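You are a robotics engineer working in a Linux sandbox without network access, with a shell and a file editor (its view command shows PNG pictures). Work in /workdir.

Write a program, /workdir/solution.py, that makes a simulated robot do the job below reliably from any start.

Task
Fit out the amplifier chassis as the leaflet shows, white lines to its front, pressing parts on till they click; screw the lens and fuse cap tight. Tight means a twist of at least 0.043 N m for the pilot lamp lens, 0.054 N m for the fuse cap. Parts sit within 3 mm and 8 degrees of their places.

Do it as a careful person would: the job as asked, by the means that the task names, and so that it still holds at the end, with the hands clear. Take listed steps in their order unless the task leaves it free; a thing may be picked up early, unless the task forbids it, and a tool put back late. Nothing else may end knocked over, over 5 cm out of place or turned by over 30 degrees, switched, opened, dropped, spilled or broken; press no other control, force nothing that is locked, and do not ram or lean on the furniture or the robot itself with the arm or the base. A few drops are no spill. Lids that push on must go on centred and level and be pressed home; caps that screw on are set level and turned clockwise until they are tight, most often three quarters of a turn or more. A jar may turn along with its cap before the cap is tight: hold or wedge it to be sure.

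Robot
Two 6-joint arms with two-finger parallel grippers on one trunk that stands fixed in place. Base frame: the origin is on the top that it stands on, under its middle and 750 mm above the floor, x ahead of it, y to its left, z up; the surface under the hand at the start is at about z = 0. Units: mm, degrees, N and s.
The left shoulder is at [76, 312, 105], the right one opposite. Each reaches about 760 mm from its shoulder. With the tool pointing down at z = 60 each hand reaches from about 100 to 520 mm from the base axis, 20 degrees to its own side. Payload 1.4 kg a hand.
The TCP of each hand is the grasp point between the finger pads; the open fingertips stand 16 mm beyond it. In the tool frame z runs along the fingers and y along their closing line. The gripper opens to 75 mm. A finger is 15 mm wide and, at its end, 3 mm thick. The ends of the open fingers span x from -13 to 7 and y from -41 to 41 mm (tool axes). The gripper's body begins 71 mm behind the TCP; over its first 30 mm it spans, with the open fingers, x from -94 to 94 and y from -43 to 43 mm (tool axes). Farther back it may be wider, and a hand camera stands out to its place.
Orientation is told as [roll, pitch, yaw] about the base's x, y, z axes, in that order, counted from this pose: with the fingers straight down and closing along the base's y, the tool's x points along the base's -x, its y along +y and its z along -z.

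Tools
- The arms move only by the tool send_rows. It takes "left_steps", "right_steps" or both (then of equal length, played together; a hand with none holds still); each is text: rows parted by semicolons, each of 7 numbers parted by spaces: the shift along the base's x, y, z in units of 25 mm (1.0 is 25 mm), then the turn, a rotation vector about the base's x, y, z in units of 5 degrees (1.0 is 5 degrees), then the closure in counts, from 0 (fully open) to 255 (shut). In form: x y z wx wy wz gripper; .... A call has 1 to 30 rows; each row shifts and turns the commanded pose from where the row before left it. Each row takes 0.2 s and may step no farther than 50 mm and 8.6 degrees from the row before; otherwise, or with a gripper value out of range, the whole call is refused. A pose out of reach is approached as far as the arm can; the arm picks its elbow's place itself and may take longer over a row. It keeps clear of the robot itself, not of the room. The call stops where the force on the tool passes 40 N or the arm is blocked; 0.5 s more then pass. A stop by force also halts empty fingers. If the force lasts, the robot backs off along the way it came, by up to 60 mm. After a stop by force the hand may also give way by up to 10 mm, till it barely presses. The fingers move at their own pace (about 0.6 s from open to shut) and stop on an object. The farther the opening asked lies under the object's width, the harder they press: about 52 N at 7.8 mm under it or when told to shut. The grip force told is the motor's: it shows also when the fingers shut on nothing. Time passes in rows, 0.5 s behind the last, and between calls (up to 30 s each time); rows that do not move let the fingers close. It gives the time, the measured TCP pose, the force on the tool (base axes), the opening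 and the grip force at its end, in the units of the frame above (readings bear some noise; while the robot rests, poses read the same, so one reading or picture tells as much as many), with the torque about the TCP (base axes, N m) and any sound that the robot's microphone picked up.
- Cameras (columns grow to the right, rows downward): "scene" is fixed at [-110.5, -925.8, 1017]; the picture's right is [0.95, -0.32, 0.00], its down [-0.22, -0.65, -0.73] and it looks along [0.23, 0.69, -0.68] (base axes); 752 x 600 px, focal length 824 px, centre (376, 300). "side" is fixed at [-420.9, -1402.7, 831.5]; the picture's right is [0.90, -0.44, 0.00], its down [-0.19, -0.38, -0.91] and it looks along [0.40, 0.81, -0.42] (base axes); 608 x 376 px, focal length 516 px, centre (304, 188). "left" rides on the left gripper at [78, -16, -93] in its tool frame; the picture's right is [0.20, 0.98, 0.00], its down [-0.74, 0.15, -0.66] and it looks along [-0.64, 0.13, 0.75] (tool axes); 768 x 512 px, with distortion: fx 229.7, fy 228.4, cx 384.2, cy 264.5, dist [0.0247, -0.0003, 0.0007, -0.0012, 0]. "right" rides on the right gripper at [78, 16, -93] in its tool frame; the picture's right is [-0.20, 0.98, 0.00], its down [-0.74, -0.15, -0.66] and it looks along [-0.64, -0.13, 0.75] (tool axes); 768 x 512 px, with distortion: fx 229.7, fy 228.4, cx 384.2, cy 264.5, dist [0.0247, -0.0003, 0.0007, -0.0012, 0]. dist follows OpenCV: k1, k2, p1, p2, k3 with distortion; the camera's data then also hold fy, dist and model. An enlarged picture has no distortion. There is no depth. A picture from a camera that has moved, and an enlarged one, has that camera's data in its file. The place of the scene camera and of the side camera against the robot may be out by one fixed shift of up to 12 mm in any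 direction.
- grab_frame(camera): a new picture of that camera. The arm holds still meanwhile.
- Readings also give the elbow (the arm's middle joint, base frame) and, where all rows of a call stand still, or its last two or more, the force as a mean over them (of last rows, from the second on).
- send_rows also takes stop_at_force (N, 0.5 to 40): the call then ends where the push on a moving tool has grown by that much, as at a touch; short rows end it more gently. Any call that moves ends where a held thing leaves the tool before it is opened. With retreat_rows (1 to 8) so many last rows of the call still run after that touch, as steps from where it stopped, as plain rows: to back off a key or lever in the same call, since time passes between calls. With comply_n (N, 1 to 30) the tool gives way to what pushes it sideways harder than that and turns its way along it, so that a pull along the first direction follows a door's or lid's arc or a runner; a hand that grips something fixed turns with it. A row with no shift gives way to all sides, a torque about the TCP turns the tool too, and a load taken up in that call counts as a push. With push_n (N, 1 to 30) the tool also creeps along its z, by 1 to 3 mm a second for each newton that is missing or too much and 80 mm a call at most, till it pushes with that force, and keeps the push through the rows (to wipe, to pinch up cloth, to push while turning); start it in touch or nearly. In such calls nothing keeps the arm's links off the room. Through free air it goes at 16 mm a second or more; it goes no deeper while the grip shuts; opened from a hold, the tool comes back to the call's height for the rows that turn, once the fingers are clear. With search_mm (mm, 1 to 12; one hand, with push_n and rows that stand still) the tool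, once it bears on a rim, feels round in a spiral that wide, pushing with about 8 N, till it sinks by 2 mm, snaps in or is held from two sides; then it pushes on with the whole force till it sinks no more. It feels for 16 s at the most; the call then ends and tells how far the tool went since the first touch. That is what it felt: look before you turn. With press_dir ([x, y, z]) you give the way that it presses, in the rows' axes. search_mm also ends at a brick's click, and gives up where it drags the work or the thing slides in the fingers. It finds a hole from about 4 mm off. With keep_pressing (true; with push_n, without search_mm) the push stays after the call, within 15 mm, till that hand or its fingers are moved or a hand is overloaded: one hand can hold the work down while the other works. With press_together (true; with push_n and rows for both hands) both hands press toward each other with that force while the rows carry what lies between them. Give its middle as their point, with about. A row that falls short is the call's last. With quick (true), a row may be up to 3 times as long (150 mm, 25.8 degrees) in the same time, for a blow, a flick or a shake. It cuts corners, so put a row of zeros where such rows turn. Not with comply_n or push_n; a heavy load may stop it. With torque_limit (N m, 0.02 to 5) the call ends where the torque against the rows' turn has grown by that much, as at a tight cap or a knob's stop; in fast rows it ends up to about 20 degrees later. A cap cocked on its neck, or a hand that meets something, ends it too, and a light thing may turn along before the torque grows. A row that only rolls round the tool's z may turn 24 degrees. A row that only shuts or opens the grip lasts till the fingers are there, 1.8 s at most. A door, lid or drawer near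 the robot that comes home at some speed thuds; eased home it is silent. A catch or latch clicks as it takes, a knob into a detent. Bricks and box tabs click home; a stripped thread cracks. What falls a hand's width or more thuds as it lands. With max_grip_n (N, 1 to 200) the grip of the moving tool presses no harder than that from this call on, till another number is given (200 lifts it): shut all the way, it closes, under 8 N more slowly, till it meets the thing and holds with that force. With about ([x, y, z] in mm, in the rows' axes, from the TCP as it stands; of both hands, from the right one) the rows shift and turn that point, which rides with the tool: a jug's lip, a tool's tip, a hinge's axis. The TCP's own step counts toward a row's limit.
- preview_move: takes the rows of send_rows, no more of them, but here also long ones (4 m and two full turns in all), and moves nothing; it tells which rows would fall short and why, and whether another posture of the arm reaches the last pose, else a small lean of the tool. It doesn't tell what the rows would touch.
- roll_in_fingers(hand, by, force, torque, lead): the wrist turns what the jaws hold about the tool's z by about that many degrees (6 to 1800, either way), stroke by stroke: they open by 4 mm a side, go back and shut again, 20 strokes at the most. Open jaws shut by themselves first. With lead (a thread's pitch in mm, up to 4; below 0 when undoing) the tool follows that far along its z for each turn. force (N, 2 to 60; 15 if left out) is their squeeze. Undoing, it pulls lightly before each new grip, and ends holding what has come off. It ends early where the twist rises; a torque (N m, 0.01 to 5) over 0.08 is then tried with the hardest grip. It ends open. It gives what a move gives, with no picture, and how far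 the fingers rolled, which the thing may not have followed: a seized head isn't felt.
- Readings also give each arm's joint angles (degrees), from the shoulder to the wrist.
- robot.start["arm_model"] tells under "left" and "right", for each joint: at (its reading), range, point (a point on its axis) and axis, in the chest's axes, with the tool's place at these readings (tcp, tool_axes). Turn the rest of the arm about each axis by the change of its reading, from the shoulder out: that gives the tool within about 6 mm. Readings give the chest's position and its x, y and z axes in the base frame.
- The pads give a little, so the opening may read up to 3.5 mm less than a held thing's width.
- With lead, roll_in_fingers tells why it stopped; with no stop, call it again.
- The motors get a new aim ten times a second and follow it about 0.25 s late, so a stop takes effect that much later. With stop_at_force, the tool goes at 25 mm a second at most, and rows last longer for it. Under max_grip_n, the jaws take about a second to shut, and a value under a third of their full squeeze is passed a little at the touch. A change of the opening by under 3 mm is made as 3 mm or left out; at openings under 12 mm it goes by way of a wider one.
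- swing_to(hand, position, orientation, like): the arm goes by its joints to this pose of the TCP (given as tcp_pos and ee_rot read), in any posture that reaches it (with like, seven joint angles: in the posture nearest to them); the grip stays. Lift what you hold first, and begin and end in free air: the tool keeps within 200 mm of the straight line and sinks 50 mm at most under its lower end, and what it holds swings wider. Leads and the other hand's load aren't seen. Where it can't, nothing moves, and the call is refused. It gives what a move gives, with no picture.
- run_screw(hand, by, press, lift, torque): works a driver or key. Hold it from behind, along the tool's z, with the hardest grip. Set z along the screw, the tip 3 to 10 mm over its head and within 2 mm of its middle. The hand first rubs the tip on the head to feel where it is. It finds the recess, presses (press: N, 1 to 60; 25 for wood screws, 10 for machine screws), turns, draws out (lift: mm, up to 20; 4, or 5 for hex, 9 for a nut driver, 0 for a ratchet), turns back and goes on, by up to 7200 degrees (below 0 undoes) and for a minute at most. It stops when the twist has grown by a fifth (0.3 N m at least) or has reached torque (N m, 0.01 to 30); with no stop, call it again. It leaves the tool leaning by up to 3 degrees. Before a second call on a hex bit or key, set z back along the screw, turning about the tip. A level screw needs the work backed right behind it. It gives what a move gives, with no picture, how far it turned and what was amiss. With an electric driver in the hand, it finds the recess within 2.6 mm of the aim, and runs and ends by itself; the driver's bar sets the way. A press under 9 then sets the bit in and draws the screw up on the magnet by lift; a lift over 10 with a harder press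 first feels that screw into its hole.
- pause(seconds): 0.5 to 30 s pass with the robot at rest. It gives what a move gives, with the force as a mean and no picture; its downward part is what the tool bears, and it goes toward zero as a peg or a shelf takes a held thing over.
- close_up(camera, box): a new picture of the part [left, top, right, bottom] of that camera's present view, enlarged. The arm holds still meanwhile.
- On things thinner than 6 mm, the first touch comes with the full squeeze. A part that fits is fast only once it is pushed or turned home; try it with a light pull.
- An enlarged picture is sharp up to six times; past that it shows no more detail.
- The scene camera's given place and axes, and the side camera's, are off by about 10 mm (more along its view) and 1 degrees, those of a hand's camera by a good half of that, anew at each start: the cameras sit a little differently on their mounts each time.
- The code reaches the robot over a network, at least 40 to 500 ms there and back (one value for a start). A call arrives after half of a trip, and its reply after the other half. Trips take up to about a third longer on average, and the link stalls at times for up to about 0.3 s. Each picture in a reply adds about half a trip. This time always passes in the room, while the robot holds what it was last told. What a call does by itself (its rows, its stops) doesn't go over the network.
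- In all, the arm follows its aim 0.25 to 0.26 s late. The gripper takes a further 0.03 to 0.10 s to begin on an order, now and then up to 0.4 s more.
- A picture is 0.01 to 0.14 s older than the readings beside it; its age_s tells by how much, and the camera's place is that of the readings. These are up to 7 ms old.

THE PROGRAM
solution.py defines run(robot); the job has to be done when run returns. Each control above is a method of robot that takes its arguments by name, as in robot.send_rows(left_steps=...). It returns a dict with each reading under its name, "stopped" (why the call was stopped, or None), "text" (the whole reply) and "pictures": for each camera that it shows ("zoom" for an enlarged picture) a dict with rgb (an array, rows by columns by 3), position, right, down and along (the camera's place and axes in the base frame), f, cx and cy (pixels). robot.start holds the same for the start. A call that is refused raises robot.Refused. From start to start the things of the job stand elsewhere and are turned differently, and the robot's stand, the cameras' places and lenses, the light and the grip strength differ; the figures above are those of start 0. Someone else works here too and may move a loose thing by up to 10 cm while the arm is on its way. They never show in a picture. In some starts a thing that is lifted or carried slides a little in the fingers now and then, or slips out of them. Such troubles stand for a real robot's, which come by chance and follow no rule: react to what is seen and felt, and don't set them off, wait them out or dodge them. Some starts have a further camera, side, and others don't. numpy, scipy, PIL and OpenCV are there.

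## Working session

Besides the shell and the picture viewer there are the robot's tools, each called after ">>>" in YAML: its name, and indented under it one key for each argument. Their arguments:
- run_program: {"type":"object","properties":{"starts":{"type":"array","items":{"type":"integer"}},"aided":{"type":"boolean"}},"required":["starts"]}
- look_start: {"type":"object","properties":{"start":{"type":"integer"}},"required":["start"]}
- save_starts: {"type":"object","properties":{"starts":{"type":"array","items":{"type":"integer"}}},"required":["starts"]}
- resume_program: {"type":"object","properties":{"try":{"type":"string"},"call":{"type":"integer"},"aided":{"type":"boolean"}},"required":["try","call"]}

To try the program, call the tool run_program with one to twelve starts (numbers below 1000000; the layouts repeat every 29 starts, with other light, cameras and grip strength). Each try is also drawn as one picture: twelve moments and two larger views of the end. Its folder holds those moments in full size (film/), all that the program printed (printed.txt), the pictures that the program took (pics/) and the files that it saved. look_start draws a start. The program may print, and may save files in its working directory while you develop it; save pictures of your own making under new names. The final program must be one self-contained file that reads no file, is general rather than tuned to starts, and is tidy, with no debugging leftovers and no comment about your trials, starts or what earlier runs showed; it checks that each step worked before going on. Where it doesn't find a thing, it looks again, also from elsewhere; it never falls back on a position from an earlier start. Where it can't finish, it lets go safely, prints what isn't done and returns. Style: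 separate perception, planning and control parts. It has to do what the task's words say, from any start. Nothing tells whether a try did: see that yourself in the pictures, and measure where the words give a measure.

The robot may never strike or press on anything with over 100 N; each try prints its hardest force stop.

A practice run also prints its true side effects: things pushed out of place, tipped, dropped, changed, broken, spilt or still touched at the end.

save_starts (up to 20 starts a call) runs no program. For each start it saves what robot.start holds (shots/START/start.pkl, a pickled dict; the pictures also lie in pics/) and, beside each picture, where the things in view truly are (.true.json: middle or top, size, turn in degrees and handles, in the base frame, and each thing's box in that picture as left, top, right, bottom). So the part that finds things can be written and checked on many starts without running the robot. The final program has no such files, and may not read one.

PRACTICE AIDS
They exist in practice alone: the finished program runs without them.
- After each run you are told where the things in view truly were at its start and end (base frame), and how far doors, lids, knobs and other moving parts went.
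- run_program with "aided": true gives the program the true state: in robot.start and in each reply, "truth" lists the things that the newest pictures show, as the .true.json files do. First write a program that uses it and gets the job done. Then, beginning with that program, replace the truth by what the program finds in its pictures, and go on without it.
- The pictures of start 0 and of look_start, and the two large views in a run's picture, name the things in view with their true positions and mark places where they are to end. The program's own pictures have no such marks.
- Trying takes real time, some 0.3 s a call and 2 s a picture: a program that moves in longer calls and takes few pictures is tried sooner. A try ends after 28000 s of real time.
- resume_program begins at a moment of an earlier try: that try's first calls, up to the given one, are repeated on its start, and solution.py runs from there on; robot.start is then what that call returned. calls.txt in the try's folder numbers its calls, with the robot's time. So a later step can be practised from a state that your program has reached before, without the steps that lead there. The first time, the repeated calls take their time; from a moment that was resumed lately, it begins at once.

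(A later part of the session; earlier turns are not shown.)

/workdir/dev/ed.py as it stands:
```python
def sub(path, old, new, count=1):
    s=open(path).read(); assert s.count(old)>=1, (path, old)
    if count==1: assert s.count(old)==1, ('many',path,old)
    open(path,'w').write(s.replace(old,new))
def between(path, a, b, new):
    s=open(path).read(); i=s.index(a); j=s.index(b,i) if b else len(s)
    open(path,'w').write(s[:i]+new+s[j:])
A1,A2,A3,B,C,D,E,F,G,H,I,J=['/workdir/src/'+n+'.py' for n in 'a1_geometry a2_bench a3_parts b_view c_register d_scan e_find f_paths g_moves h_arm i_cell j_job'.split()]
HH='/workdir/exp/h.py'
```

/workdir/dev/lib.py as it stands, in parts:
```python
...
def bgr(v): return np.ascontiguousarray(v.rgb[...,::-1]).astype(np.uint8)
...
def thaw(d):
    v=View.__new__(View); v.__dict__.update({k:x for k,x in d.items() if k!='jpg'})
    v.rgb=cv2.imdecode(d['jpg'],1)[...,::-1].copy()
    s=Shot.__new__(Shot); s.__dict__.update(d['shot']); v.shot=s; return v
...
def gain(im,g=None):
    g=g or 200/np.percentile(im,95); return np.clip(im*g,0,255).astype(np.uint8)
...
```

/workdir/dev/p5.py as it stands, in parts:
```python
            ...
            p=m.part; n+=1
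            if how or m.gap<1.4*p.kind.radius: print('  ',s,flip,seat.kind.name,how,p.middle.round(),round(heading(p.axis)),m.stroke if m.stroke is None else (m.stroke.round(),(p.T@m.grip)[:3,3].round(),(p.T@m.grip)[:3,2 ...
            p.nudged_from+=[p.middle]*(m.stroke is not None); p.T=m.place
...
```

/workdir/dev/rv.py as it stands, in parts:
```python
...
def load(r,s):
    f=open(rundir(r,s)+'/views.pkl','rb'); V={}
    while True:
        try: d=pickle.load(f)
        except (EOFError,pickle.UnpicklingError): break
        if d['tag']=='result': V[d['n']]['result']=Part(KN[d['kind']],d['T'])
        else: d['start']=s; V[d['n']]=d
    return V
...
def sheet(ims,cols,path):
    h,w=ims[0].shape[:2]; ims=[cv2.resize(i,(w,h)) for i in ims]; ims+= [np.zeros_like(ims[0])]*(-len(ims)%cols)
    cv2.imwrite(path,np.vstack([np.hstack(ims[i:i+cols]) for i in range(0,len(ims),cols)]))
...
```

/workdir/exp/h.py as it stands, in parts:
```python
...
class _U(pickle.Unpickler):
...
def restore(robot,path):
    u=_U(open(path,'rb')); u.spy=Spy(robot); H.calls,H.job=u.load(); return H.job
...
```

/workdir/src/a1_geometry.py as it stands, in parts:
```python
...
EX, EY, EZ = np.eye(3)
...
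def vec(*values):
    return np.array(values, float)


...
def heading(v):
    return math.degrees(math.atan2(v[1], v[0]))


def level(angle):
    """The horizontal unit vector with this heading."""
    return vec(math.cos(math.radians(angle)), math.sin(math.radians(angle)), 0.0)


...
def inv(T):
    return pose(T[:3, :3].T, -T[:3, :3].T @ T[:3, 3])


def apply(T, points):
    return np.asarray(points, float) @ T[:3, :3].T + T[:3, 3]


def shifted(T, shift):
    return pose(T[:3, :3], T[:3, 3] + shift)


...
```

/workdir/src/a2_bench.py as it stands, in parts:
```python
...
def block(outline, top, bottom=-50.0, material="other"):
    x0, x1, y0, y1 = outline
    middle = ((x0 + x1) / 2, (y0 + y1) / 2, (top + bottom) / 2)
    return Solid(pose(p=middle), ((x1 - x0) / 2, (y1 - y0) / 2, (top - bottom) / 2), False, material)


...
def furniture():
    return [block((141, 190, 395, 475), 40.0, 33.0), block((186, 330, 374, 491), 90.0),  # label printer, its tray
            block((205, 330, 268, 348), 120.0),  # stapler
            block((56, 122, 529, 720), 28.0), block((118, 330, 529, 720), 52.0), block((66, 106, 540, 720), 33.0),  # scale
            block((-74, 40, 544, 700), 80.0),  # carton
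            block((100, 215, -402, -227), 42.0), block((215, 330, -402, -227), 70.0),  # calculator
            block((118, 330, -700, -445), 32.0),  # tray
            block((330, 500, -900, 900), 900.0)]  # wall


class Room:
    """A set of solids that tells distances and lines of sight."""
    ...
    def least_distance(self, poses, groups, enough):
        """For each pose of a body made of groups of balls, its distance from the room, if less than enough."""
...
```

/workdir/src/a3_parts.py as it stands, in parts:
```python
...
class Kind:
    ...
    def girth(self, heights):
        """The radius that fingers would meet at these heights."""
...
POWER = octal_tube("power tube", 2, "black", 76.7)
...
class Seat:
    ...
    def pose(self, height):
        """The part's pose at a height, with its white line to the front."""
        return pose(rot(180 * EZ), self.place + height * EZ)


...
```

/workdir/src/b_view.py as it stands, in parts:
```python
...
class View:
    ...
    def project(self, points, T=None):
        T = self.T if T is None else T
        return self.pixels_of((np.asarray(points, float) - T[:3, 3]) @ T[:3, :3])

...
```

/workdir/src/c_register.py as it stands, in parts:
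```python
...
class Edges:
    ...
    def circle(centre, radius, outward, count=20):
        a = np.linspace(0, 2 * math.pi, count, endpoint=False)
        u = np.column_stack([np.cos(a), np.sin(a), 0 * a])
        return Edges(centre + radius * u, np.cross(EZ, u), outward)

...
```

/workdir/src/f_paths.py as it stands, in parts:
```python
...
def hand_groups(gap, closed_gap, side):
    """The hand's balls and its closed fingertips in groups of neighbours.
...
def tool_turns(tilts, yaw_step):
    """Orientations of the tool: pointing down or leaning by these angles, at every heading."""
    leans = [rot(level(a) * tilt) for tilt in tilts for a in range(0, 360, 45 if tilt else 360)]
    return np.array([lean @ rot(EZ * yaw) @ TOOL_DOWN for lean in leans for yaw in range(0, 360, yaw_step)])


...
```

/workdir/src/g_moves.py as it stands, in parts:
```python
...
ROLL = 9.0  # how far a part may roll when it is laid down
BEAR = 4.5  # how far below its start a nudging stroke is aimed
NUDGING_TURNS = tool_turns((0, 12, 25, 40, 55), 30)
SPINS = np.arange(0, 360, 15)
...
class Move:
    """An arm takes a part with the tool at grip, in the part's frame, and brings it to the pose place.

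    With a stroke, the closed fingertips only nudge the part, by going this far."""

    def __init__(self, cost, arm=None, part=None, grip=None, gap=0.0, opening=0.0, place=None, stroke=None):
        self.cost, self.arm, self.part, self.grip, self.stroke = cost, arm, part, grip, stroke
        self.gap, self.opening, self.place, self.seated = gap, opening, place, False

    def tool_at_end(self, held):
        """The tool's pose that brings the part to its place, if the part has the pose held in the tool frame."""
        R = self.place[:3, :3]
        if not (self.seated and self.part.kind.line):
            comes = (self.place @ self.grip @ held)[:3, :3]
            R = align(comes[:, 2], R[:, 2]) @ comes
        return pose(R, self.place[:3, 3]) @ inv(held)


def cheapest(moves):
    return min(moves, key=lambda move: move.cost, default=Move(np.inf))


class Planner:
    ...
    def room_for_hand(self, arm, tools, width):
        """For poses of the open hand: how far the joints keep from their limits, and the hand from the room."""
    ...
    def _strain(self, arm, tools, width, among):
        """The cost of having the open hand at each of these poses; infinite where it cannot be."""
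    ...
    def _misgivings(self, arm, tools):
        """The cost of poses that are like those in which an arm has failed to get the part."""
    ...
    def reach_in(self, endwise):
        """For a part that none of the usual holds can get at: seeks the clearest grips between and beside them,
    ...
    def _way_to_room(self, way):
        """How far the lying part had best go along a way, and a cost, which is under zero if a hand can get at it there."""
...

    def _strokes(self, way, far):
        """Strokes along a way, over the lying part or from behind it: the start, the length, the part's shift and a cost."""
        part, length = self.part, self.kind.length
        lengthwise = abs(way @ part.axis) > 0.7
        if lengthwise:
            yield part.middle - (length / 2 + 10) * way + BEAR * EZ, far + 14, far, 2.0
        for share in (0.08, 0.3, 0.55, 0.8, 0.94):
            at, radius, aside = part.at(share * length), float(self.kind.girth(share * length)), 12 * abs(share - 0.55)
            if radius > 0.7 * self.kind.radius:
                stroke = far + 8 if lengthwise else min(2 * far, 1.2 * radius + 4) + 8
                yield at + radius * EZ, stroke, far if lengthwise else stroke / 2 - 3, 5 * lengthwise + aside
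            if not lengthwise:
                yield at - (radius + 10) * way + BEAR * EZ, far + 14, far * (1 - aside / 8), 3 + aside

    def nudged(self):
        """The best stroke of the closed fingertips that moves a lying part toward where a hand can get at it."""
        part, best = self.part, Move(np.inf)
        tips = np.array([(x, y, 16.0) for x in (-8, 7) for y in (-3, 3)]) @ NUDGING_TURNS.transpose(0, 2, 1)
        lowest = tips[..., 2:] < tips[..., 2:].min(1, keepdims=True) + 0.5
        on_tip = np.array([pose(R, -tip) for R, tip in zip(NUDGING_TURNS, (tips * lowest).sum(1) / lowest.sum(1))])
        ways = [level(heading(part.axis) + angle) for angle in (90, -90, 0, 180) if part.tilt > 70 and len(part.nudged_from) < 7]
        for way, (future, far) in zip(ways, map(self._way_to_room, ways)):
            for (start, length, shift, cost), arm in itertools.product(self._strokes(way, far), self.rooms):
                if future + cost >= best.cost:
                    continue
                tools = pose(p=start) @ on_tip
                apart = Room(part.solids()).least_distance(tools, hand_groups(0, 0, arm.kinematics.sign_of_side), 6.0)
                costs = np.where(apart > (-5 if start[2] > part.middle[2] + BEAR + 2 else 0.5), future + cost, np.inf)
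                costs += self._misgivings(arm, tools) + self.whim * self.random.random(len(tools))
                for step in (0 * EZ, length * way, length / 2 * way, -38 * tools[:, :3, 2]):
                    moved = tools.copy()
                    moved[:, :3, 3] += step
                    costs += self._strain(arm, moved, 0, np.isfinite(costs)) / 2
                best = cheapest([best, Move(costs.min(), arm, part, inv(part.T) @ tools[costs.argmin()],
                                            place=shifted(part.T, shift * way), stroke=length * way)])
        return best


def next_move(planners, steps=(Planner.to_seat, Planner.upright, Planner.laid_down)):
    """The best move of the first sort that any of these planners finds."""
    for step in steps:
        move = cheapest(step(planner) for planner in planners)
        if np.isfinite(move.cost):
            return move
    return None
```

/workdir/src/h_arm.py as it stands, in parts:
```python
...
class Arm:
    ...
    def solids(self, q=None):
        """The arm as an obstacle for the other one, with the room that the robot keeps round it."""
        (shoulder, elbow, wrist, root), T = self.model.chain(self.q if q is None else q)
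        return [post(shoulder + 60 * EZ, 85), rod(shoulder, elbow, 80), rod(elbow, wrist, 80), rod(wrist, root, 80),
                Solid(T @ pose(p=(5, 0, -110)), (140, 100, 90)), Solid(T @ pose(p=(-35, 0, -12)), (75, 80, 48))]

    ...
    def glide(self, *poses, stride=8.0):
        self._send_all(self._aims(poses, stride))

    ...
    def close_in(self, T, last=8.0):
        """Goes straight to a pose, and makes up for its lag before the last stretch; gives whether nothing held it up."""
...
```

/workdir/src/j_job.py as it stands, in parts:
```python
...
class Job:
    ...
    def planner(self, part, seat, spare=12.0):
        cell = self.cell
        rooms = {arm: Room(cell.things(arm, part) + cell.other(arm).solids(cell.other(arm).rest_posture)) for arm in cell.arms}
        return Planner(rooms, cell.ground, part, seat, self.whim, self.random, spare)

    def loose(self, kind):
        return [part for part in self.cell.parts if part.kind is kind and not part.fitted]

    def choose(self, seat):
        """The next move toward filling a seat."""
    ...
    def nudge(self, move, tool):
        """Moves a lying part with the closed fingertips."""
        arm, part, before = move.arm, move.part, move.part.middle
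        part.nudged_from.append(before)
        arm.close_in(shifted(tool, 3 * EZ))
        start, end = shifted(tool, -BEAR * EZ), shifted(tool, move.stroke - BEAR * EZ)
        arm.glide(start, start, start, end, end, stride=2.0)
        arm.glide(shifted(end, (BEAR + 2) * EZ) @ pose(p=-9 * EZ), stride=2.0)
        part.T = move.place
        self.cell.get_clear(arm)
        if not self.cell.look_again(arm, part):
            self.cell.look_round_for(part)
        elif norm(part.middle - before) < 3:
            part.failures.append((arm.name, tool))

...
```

View /workdir/v/a.png

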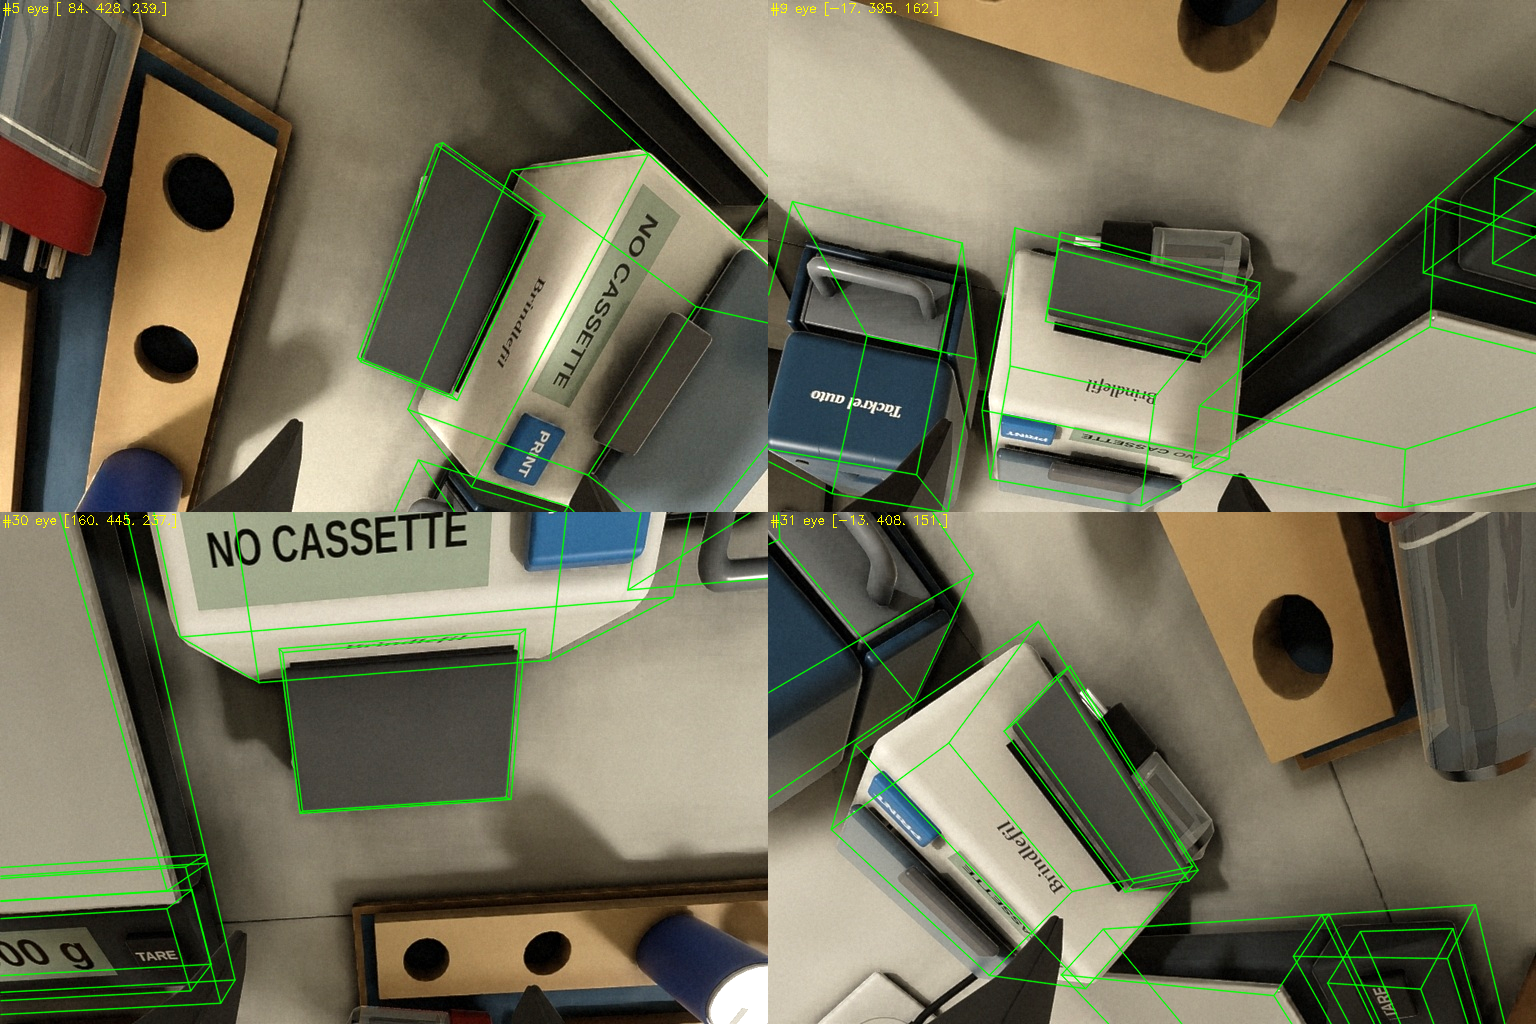

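```bash
cd /workdir && cat > dev/t82.py <<'EOF'
exec(open('/workdir/dev/rv.py').read())
V=load(30,226); ims=[]
for n in (9,31,33,5):
    d=V[n]; v=thaw(d); c=v.project(vec(160,436,25)[None])[0].astype(int); o=np.clip(c-(150,110),0,(768-300,512-220)); k=2.5
    im=cv2.resize(gain(bgr(v))[o[1]:o[1]+220,o[0]:o[0]+300],None,fx=k,fy=k,interpolation=cv2.INTER_CUBIC)
    for z,col in((33,(0,0,255)),(37,(0,255,0)),(40,(255,0,0))):
        for x in (142,186):
            for y in (396,474): cv2.circle(im,tuple(((v.project(vec(x,y,z)[None])[0]-o)*k).astype(int)),2,col,-1)
    for y in (374,400,450,491):
        for x,col in((186,(0,255,255)),(190,(255,0,255))): cv2.circle(im,tuple(((v.project(vec(x,y,0)[None])[0]-o)*k).astype(int)),2,col,-1)
    ims.append(im)
sheet(ims,2,'v/a.png')
EOF
timeout 100 python dev/t82.py
```

```text
(no output)
```

View /workdir/v/a.png

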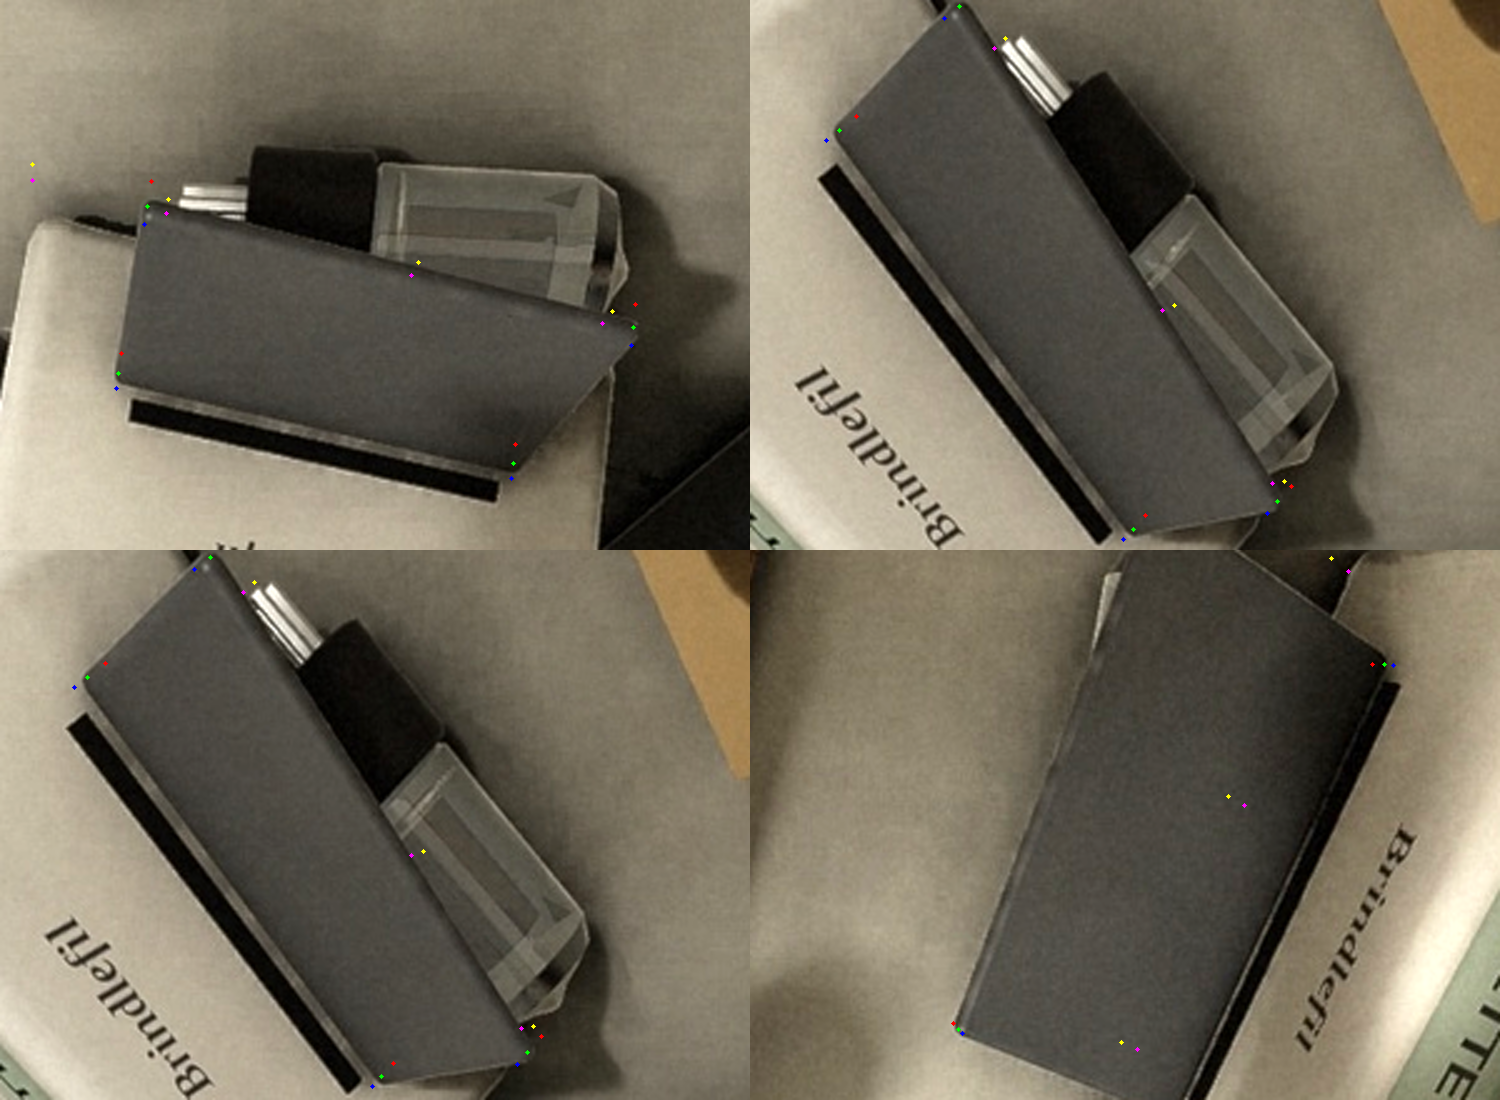

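```bash
cd /workdir && cat > dev/ck.py <<'EOF'
# exec this: job=thaw_job(run,start,call)
import os,glob,sys
os.makedirs('/tmp/w',exist_ok=True); os.chdir('/tmp/w')
for _f in sorted(glob.glob('/workdir/src/*.py'))+['/workdir/exp/h.py']: exec(compile(open(_f).read(),_f,'exec'))
class _R: start={}; Refused=Exception
_find=_U.find_class
_U.find_class=lambda s,m,n: globals()[n] if n in globals() and isinstance(globals()[n],type) and not m.startswith('numpy') else pickle.Unpickler.find_class(s,m,n)
def thaw_job(r,s,call):
    job=restore(_R(),f'/workdir/runs/{r:03d}_start{s}/ck_{call}.pkl'); job.cell.__dict__.setdefault('mirages',[]); return job
print=builtins.print
EOF
cat > dev/p7.py <<'EOF'
exec(open('/workdir/dev/ck.py').read())
job=thaw_job(30,226,157); seat=job.seats[0]; part=job.loose(POWER)[0]; print(part.middle,heading(part.axis))
for spare in (12,7):
  for rep in range(2):
    t=time.time(); p=job.planner(part,seat,spare).reach_in(False); arm=job.cell.arms[0]
    rows=np.flatnonzero(np.isfinite(p.takes[arm][:,0])); print(spare,len(rows),f'{time.time()-t:.1f}s')
    for r in rows[:2]:
        T=part.T@p.holds.grips[r]; print('  ',p.takes[arm][r,0].round(1),p.holds.gaps[r],T[:3,3],T[:3,2],T[:3,1],p.room_for_hand(arm,T[None],32))
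    m=next_move([p]); print('  move',m and (m.cost,m.place[:3,3]))
EOF
timeout 300 python dev/p7.py; python - <<'EOF'
exec(open('/workdir/dev/ed.py').read())
sub(A2,'block((141, 190, 395, 475), 40.0, 33.0), block((186, 330, 374, 491), 90.0),  # label printer, its tray','block((188, 330, 374, 491), 90.0), block((141, 190, 395, 475), 39.5, 35.5),  # label printer, its tray')
EOF
timeout 300 python dev/p7.py
```

```text
[165.7 441.4  17. ] 102.8870509463842
12 0 0.9s
  move None
12 0 0.9s
  move None
7 0 0.9s
  move None
7 0 0.9s
  move None
[165.7 441.4  17. ] 102.8870509463842
12 0 1.0s
  move None
12 0 1.0s
  move None
7 0 1.1s
  move None
7 0 1.0s
  move None
```

```bash
cd /workdir && cat > /tmp/e7.py <<'EOF'
exec(open('/workdir/dev/ed.py').read())
between(G,'    def _strokes','\n\ndef next_move','''    def _strokes(self, way, far):
        """Strokes along a way, over the lying part or from behind it.

        For each: where it starts, how far it bears down, its length, how much of that the part follows, and a cost."""
        part, length = self.part, self.kind.length
        lengthwise, low = abs(way @ part.axis) > 0.7, -0.25 * self.kind.radius * EZ
        if lengthwise:
            yield part.middle - (length / 2 + 8) * way + low, 0.0, far + 12, 0.75, 2.0
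        for share in (0.08, 0.3, 0.55, 0.8, 0.9):
            at, radius, aside = part.at(share * length), float(self.kind.girth(share * length)), abs(share - 0.55)
            if radius > 0.7 * self.kind.radius and lengthwise:
                yield at + radius * EZ, 4.5, far + 8, 0.75, 5 + 12 * aside
            elif radius > 0.7 * self.kind.radius:
                yield at + radius * EZ, 4.5, min(2 * far, 1.2 * radius + 4) + 8, 0.4, 12 * aside
            if not lengthwise:
                yield at - (radius + 7) * way + low, 0.0, far + 12, 0.75 - aside, 3 + 12 * aside

    def nudged(self):
        """The best stroke of the closed fingertips that moves a lying part toward where a hand can get at it."""
        part, best = self.part, Move(np.inf)
        tips = np.array([(x, y, 16.0) for x in (-8, 7) for y in (-3, 3)]) @ NUDGING_TURNS.transpose(0, 2, 1)
        lowest = tips[..., 2:] < tips[..., 2:].min(1, keepdims=True) + 0.5
        on_tip = np.array([pose(R, -tip) for R, tip in zip(NUDGING_TURNS, (tips * lowest).sum(1) / lowest.sum(1))])
        ways = [level(heading(part.axis) + angle) for angle in (90, -90, 0, 180) if part.tilt > 70 and len(part.nudged_from) < 7]
        for (future, far), way in sorted(zip(map(self._way_to_room, ways), ways), key=lambda option: option[0]):
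            for (start, bear, length, follows, cost), arm in itertools.product(self._strokes(way, far), self.rooms):
                if future + cost >= best.cost:
                    continue
                tools = pose(p=start) @ on_tip
                apart = Room(part.solids()).least_distance(tools, hand_groups(0, 0, arm.kinematics.sign_of_side), 6.0)
                strain = self._strain(arm, tools, 0, apart > (-5 if bear else 0))
                strain = np.maximum(strain, self._strain(arm, tools @ pose(p=-38 * EZ), 0, np.isfinite(strain)))
                costs = future + cost + self._misgivings(arm, tools) + self.whim * self.random.random(len(tools))
                for reach in np.linspace(min(length, 18), length, math.ceil(length / 12)):
                    strain = np.maximum(strain, self._strain(arm, pose(p=reach * way) @ tools, 0, np.isfinite(strain)))
                    total = costs + 1.5 * strain + 20 * (1 - reach / length)
                    bearing = [-bear * EZ] * 3 + [reach * way - bear * EZ] * 2
                    stroke = [3 * EZ, *bearing, reach * way + 10 * EZ] if bear else [*bearing[2:], 0 * EZ]
                    best = cheapest([best, Move(total.min(), arm, part, inv(part.T) @ tools[total.argmin()],
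                                                place=shifted(part.T, follows * reach * way), stroke=stroke)])
        return best
''')
sub(G,"BEAR = 4.5  # how far below its start a nudging stroke is aimed\n","")
sub(G,"tool_turns((0, 12, 25, 40, 55), 30)","tool_turns((0, 12, 25, 38, 50, 60), 15)")
sub(G,"the closed fingertips only nudge the part, by going this far.","the closed fingertips only nudge the part, by going through these shifts.")
between(J,"        arm.close_in(shifted(tool, 3 * EZ))","        part.T = move.place","""        first, *others = [shifted(tool, shift) for shift in move.stroke]
        if arm.close_in(first):
            arm.glide(*others, stride=2.0)
""")
sub('/workdir/dev/p5.py',"(m.stroke.round(),","(m.stroke[-2].round(),")
EOF
python /tmp/e7.py && cat > dev/p7.py <<'EOF'
exec(open('/workdir/dev/ck.py').read())
job=thaw_job(30,226,157); seat=job.seats[0]; part=job.loose(POWER)[0]
for i in range(6):
    t=time.time(); print(part.middle,round(heading(part.axis)))
    p=job.planner(part,seat); print('   ways',[p._way_to_room(level(heading(part.axis)+a)) for a in (90,-90,0,180)])
    m=job.choose(seat); T=part.T@m.grip
    print('  ',round(m.cost,1),m.stroke and m.stroke[-2],'tip',apply(T,16*EZ),'z',T[:3,2],'y',T[:3,1],m.gap,m.place[:3,3],f'{time.time()-t:.1f}s')
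    if m.stroke is None: break
    part.nudged_from.append(part.middle); part.T=m.place
EOF
timeout 500 python dev/p7.py
```

```text
[165.7 441.4  17. ] 103
   ways [(np.float64(15.137057778672613), 10), (inf, 0), (np.float64(15.26336821619344), 25), (np.float64(21.60470463558696), 5)]Traceback (most recent call last):
  File "/workdir/dev/p7.py", line 6, in <module>
    m=job.choose(seat); T=part.T@m.grip
  File "/workdir/src/j_job.py", line 53, in choose
    raise (Setback if self.stumped < 6 else GiveUp)(f"no way is found to take a {seat.kind.name}")
Setback: no way is found to take a power tube
```

```bash
cd /workdir; ls; wc -l src/*.py; cat b.sh
```

```text
b.sh
bak
dev
exp
l.sh
pics
runs
shots
solution.py
src
start0
v
   217 src/a1_geometry.py
   153 src/a2_bench.py
   140 src/a3_parts.py
    72 src/b_view.py
   387 src/c_register.py
   201 src/d_scan.py
   279 src/e_find.py
   189 src/f_paths.py
   374 src/g_moves.py
   220 src/h_arm.py
   236 src/i_cell.py
   401 src/j_job.py
  2869 total
#!/bin/sh
# ./b.sh NAME: src + logging harness + exp/NAME.py ; ./b.sh alone: the deliverable
if [ -z "$1" ]; then cat src/*.py > solution.py; else cat src/*.py exp/h.py exp/$1.py > solution.py; fi; python -c "import ast;ast.parse(open('solution.py').read())"
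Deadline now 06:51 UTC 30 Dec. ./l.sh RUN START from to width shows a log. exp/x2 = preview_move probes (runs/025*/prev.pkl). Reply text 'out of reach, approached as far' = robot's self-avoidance
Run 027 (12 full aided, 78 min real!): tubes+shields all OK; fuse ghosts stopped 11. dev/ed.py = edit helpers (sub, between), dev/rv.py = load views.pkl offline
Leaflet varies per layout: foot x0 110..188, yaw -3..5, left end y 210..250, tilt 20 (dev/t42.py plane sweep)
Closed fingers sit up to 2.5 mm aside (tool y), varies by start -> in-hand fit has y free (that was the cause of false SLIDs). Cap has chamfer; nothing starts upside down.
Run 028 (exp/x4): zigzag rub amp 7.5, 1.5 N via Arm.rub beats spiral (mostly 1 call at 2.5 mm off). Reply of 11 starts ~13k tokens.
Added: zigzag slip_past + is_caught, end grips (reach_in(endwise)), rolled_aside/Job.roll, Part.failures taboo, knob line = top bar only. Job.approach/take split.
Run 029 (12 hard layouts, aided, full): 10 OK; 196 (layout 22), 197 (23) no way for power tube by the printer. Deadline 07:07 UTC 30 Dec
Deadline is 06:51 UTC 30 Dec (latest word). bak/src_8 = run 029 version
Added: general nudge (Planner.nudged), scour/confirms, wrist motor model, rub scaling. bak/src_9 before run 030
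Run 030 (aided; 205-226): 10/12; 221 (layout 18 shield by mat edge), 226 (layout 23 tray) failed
```

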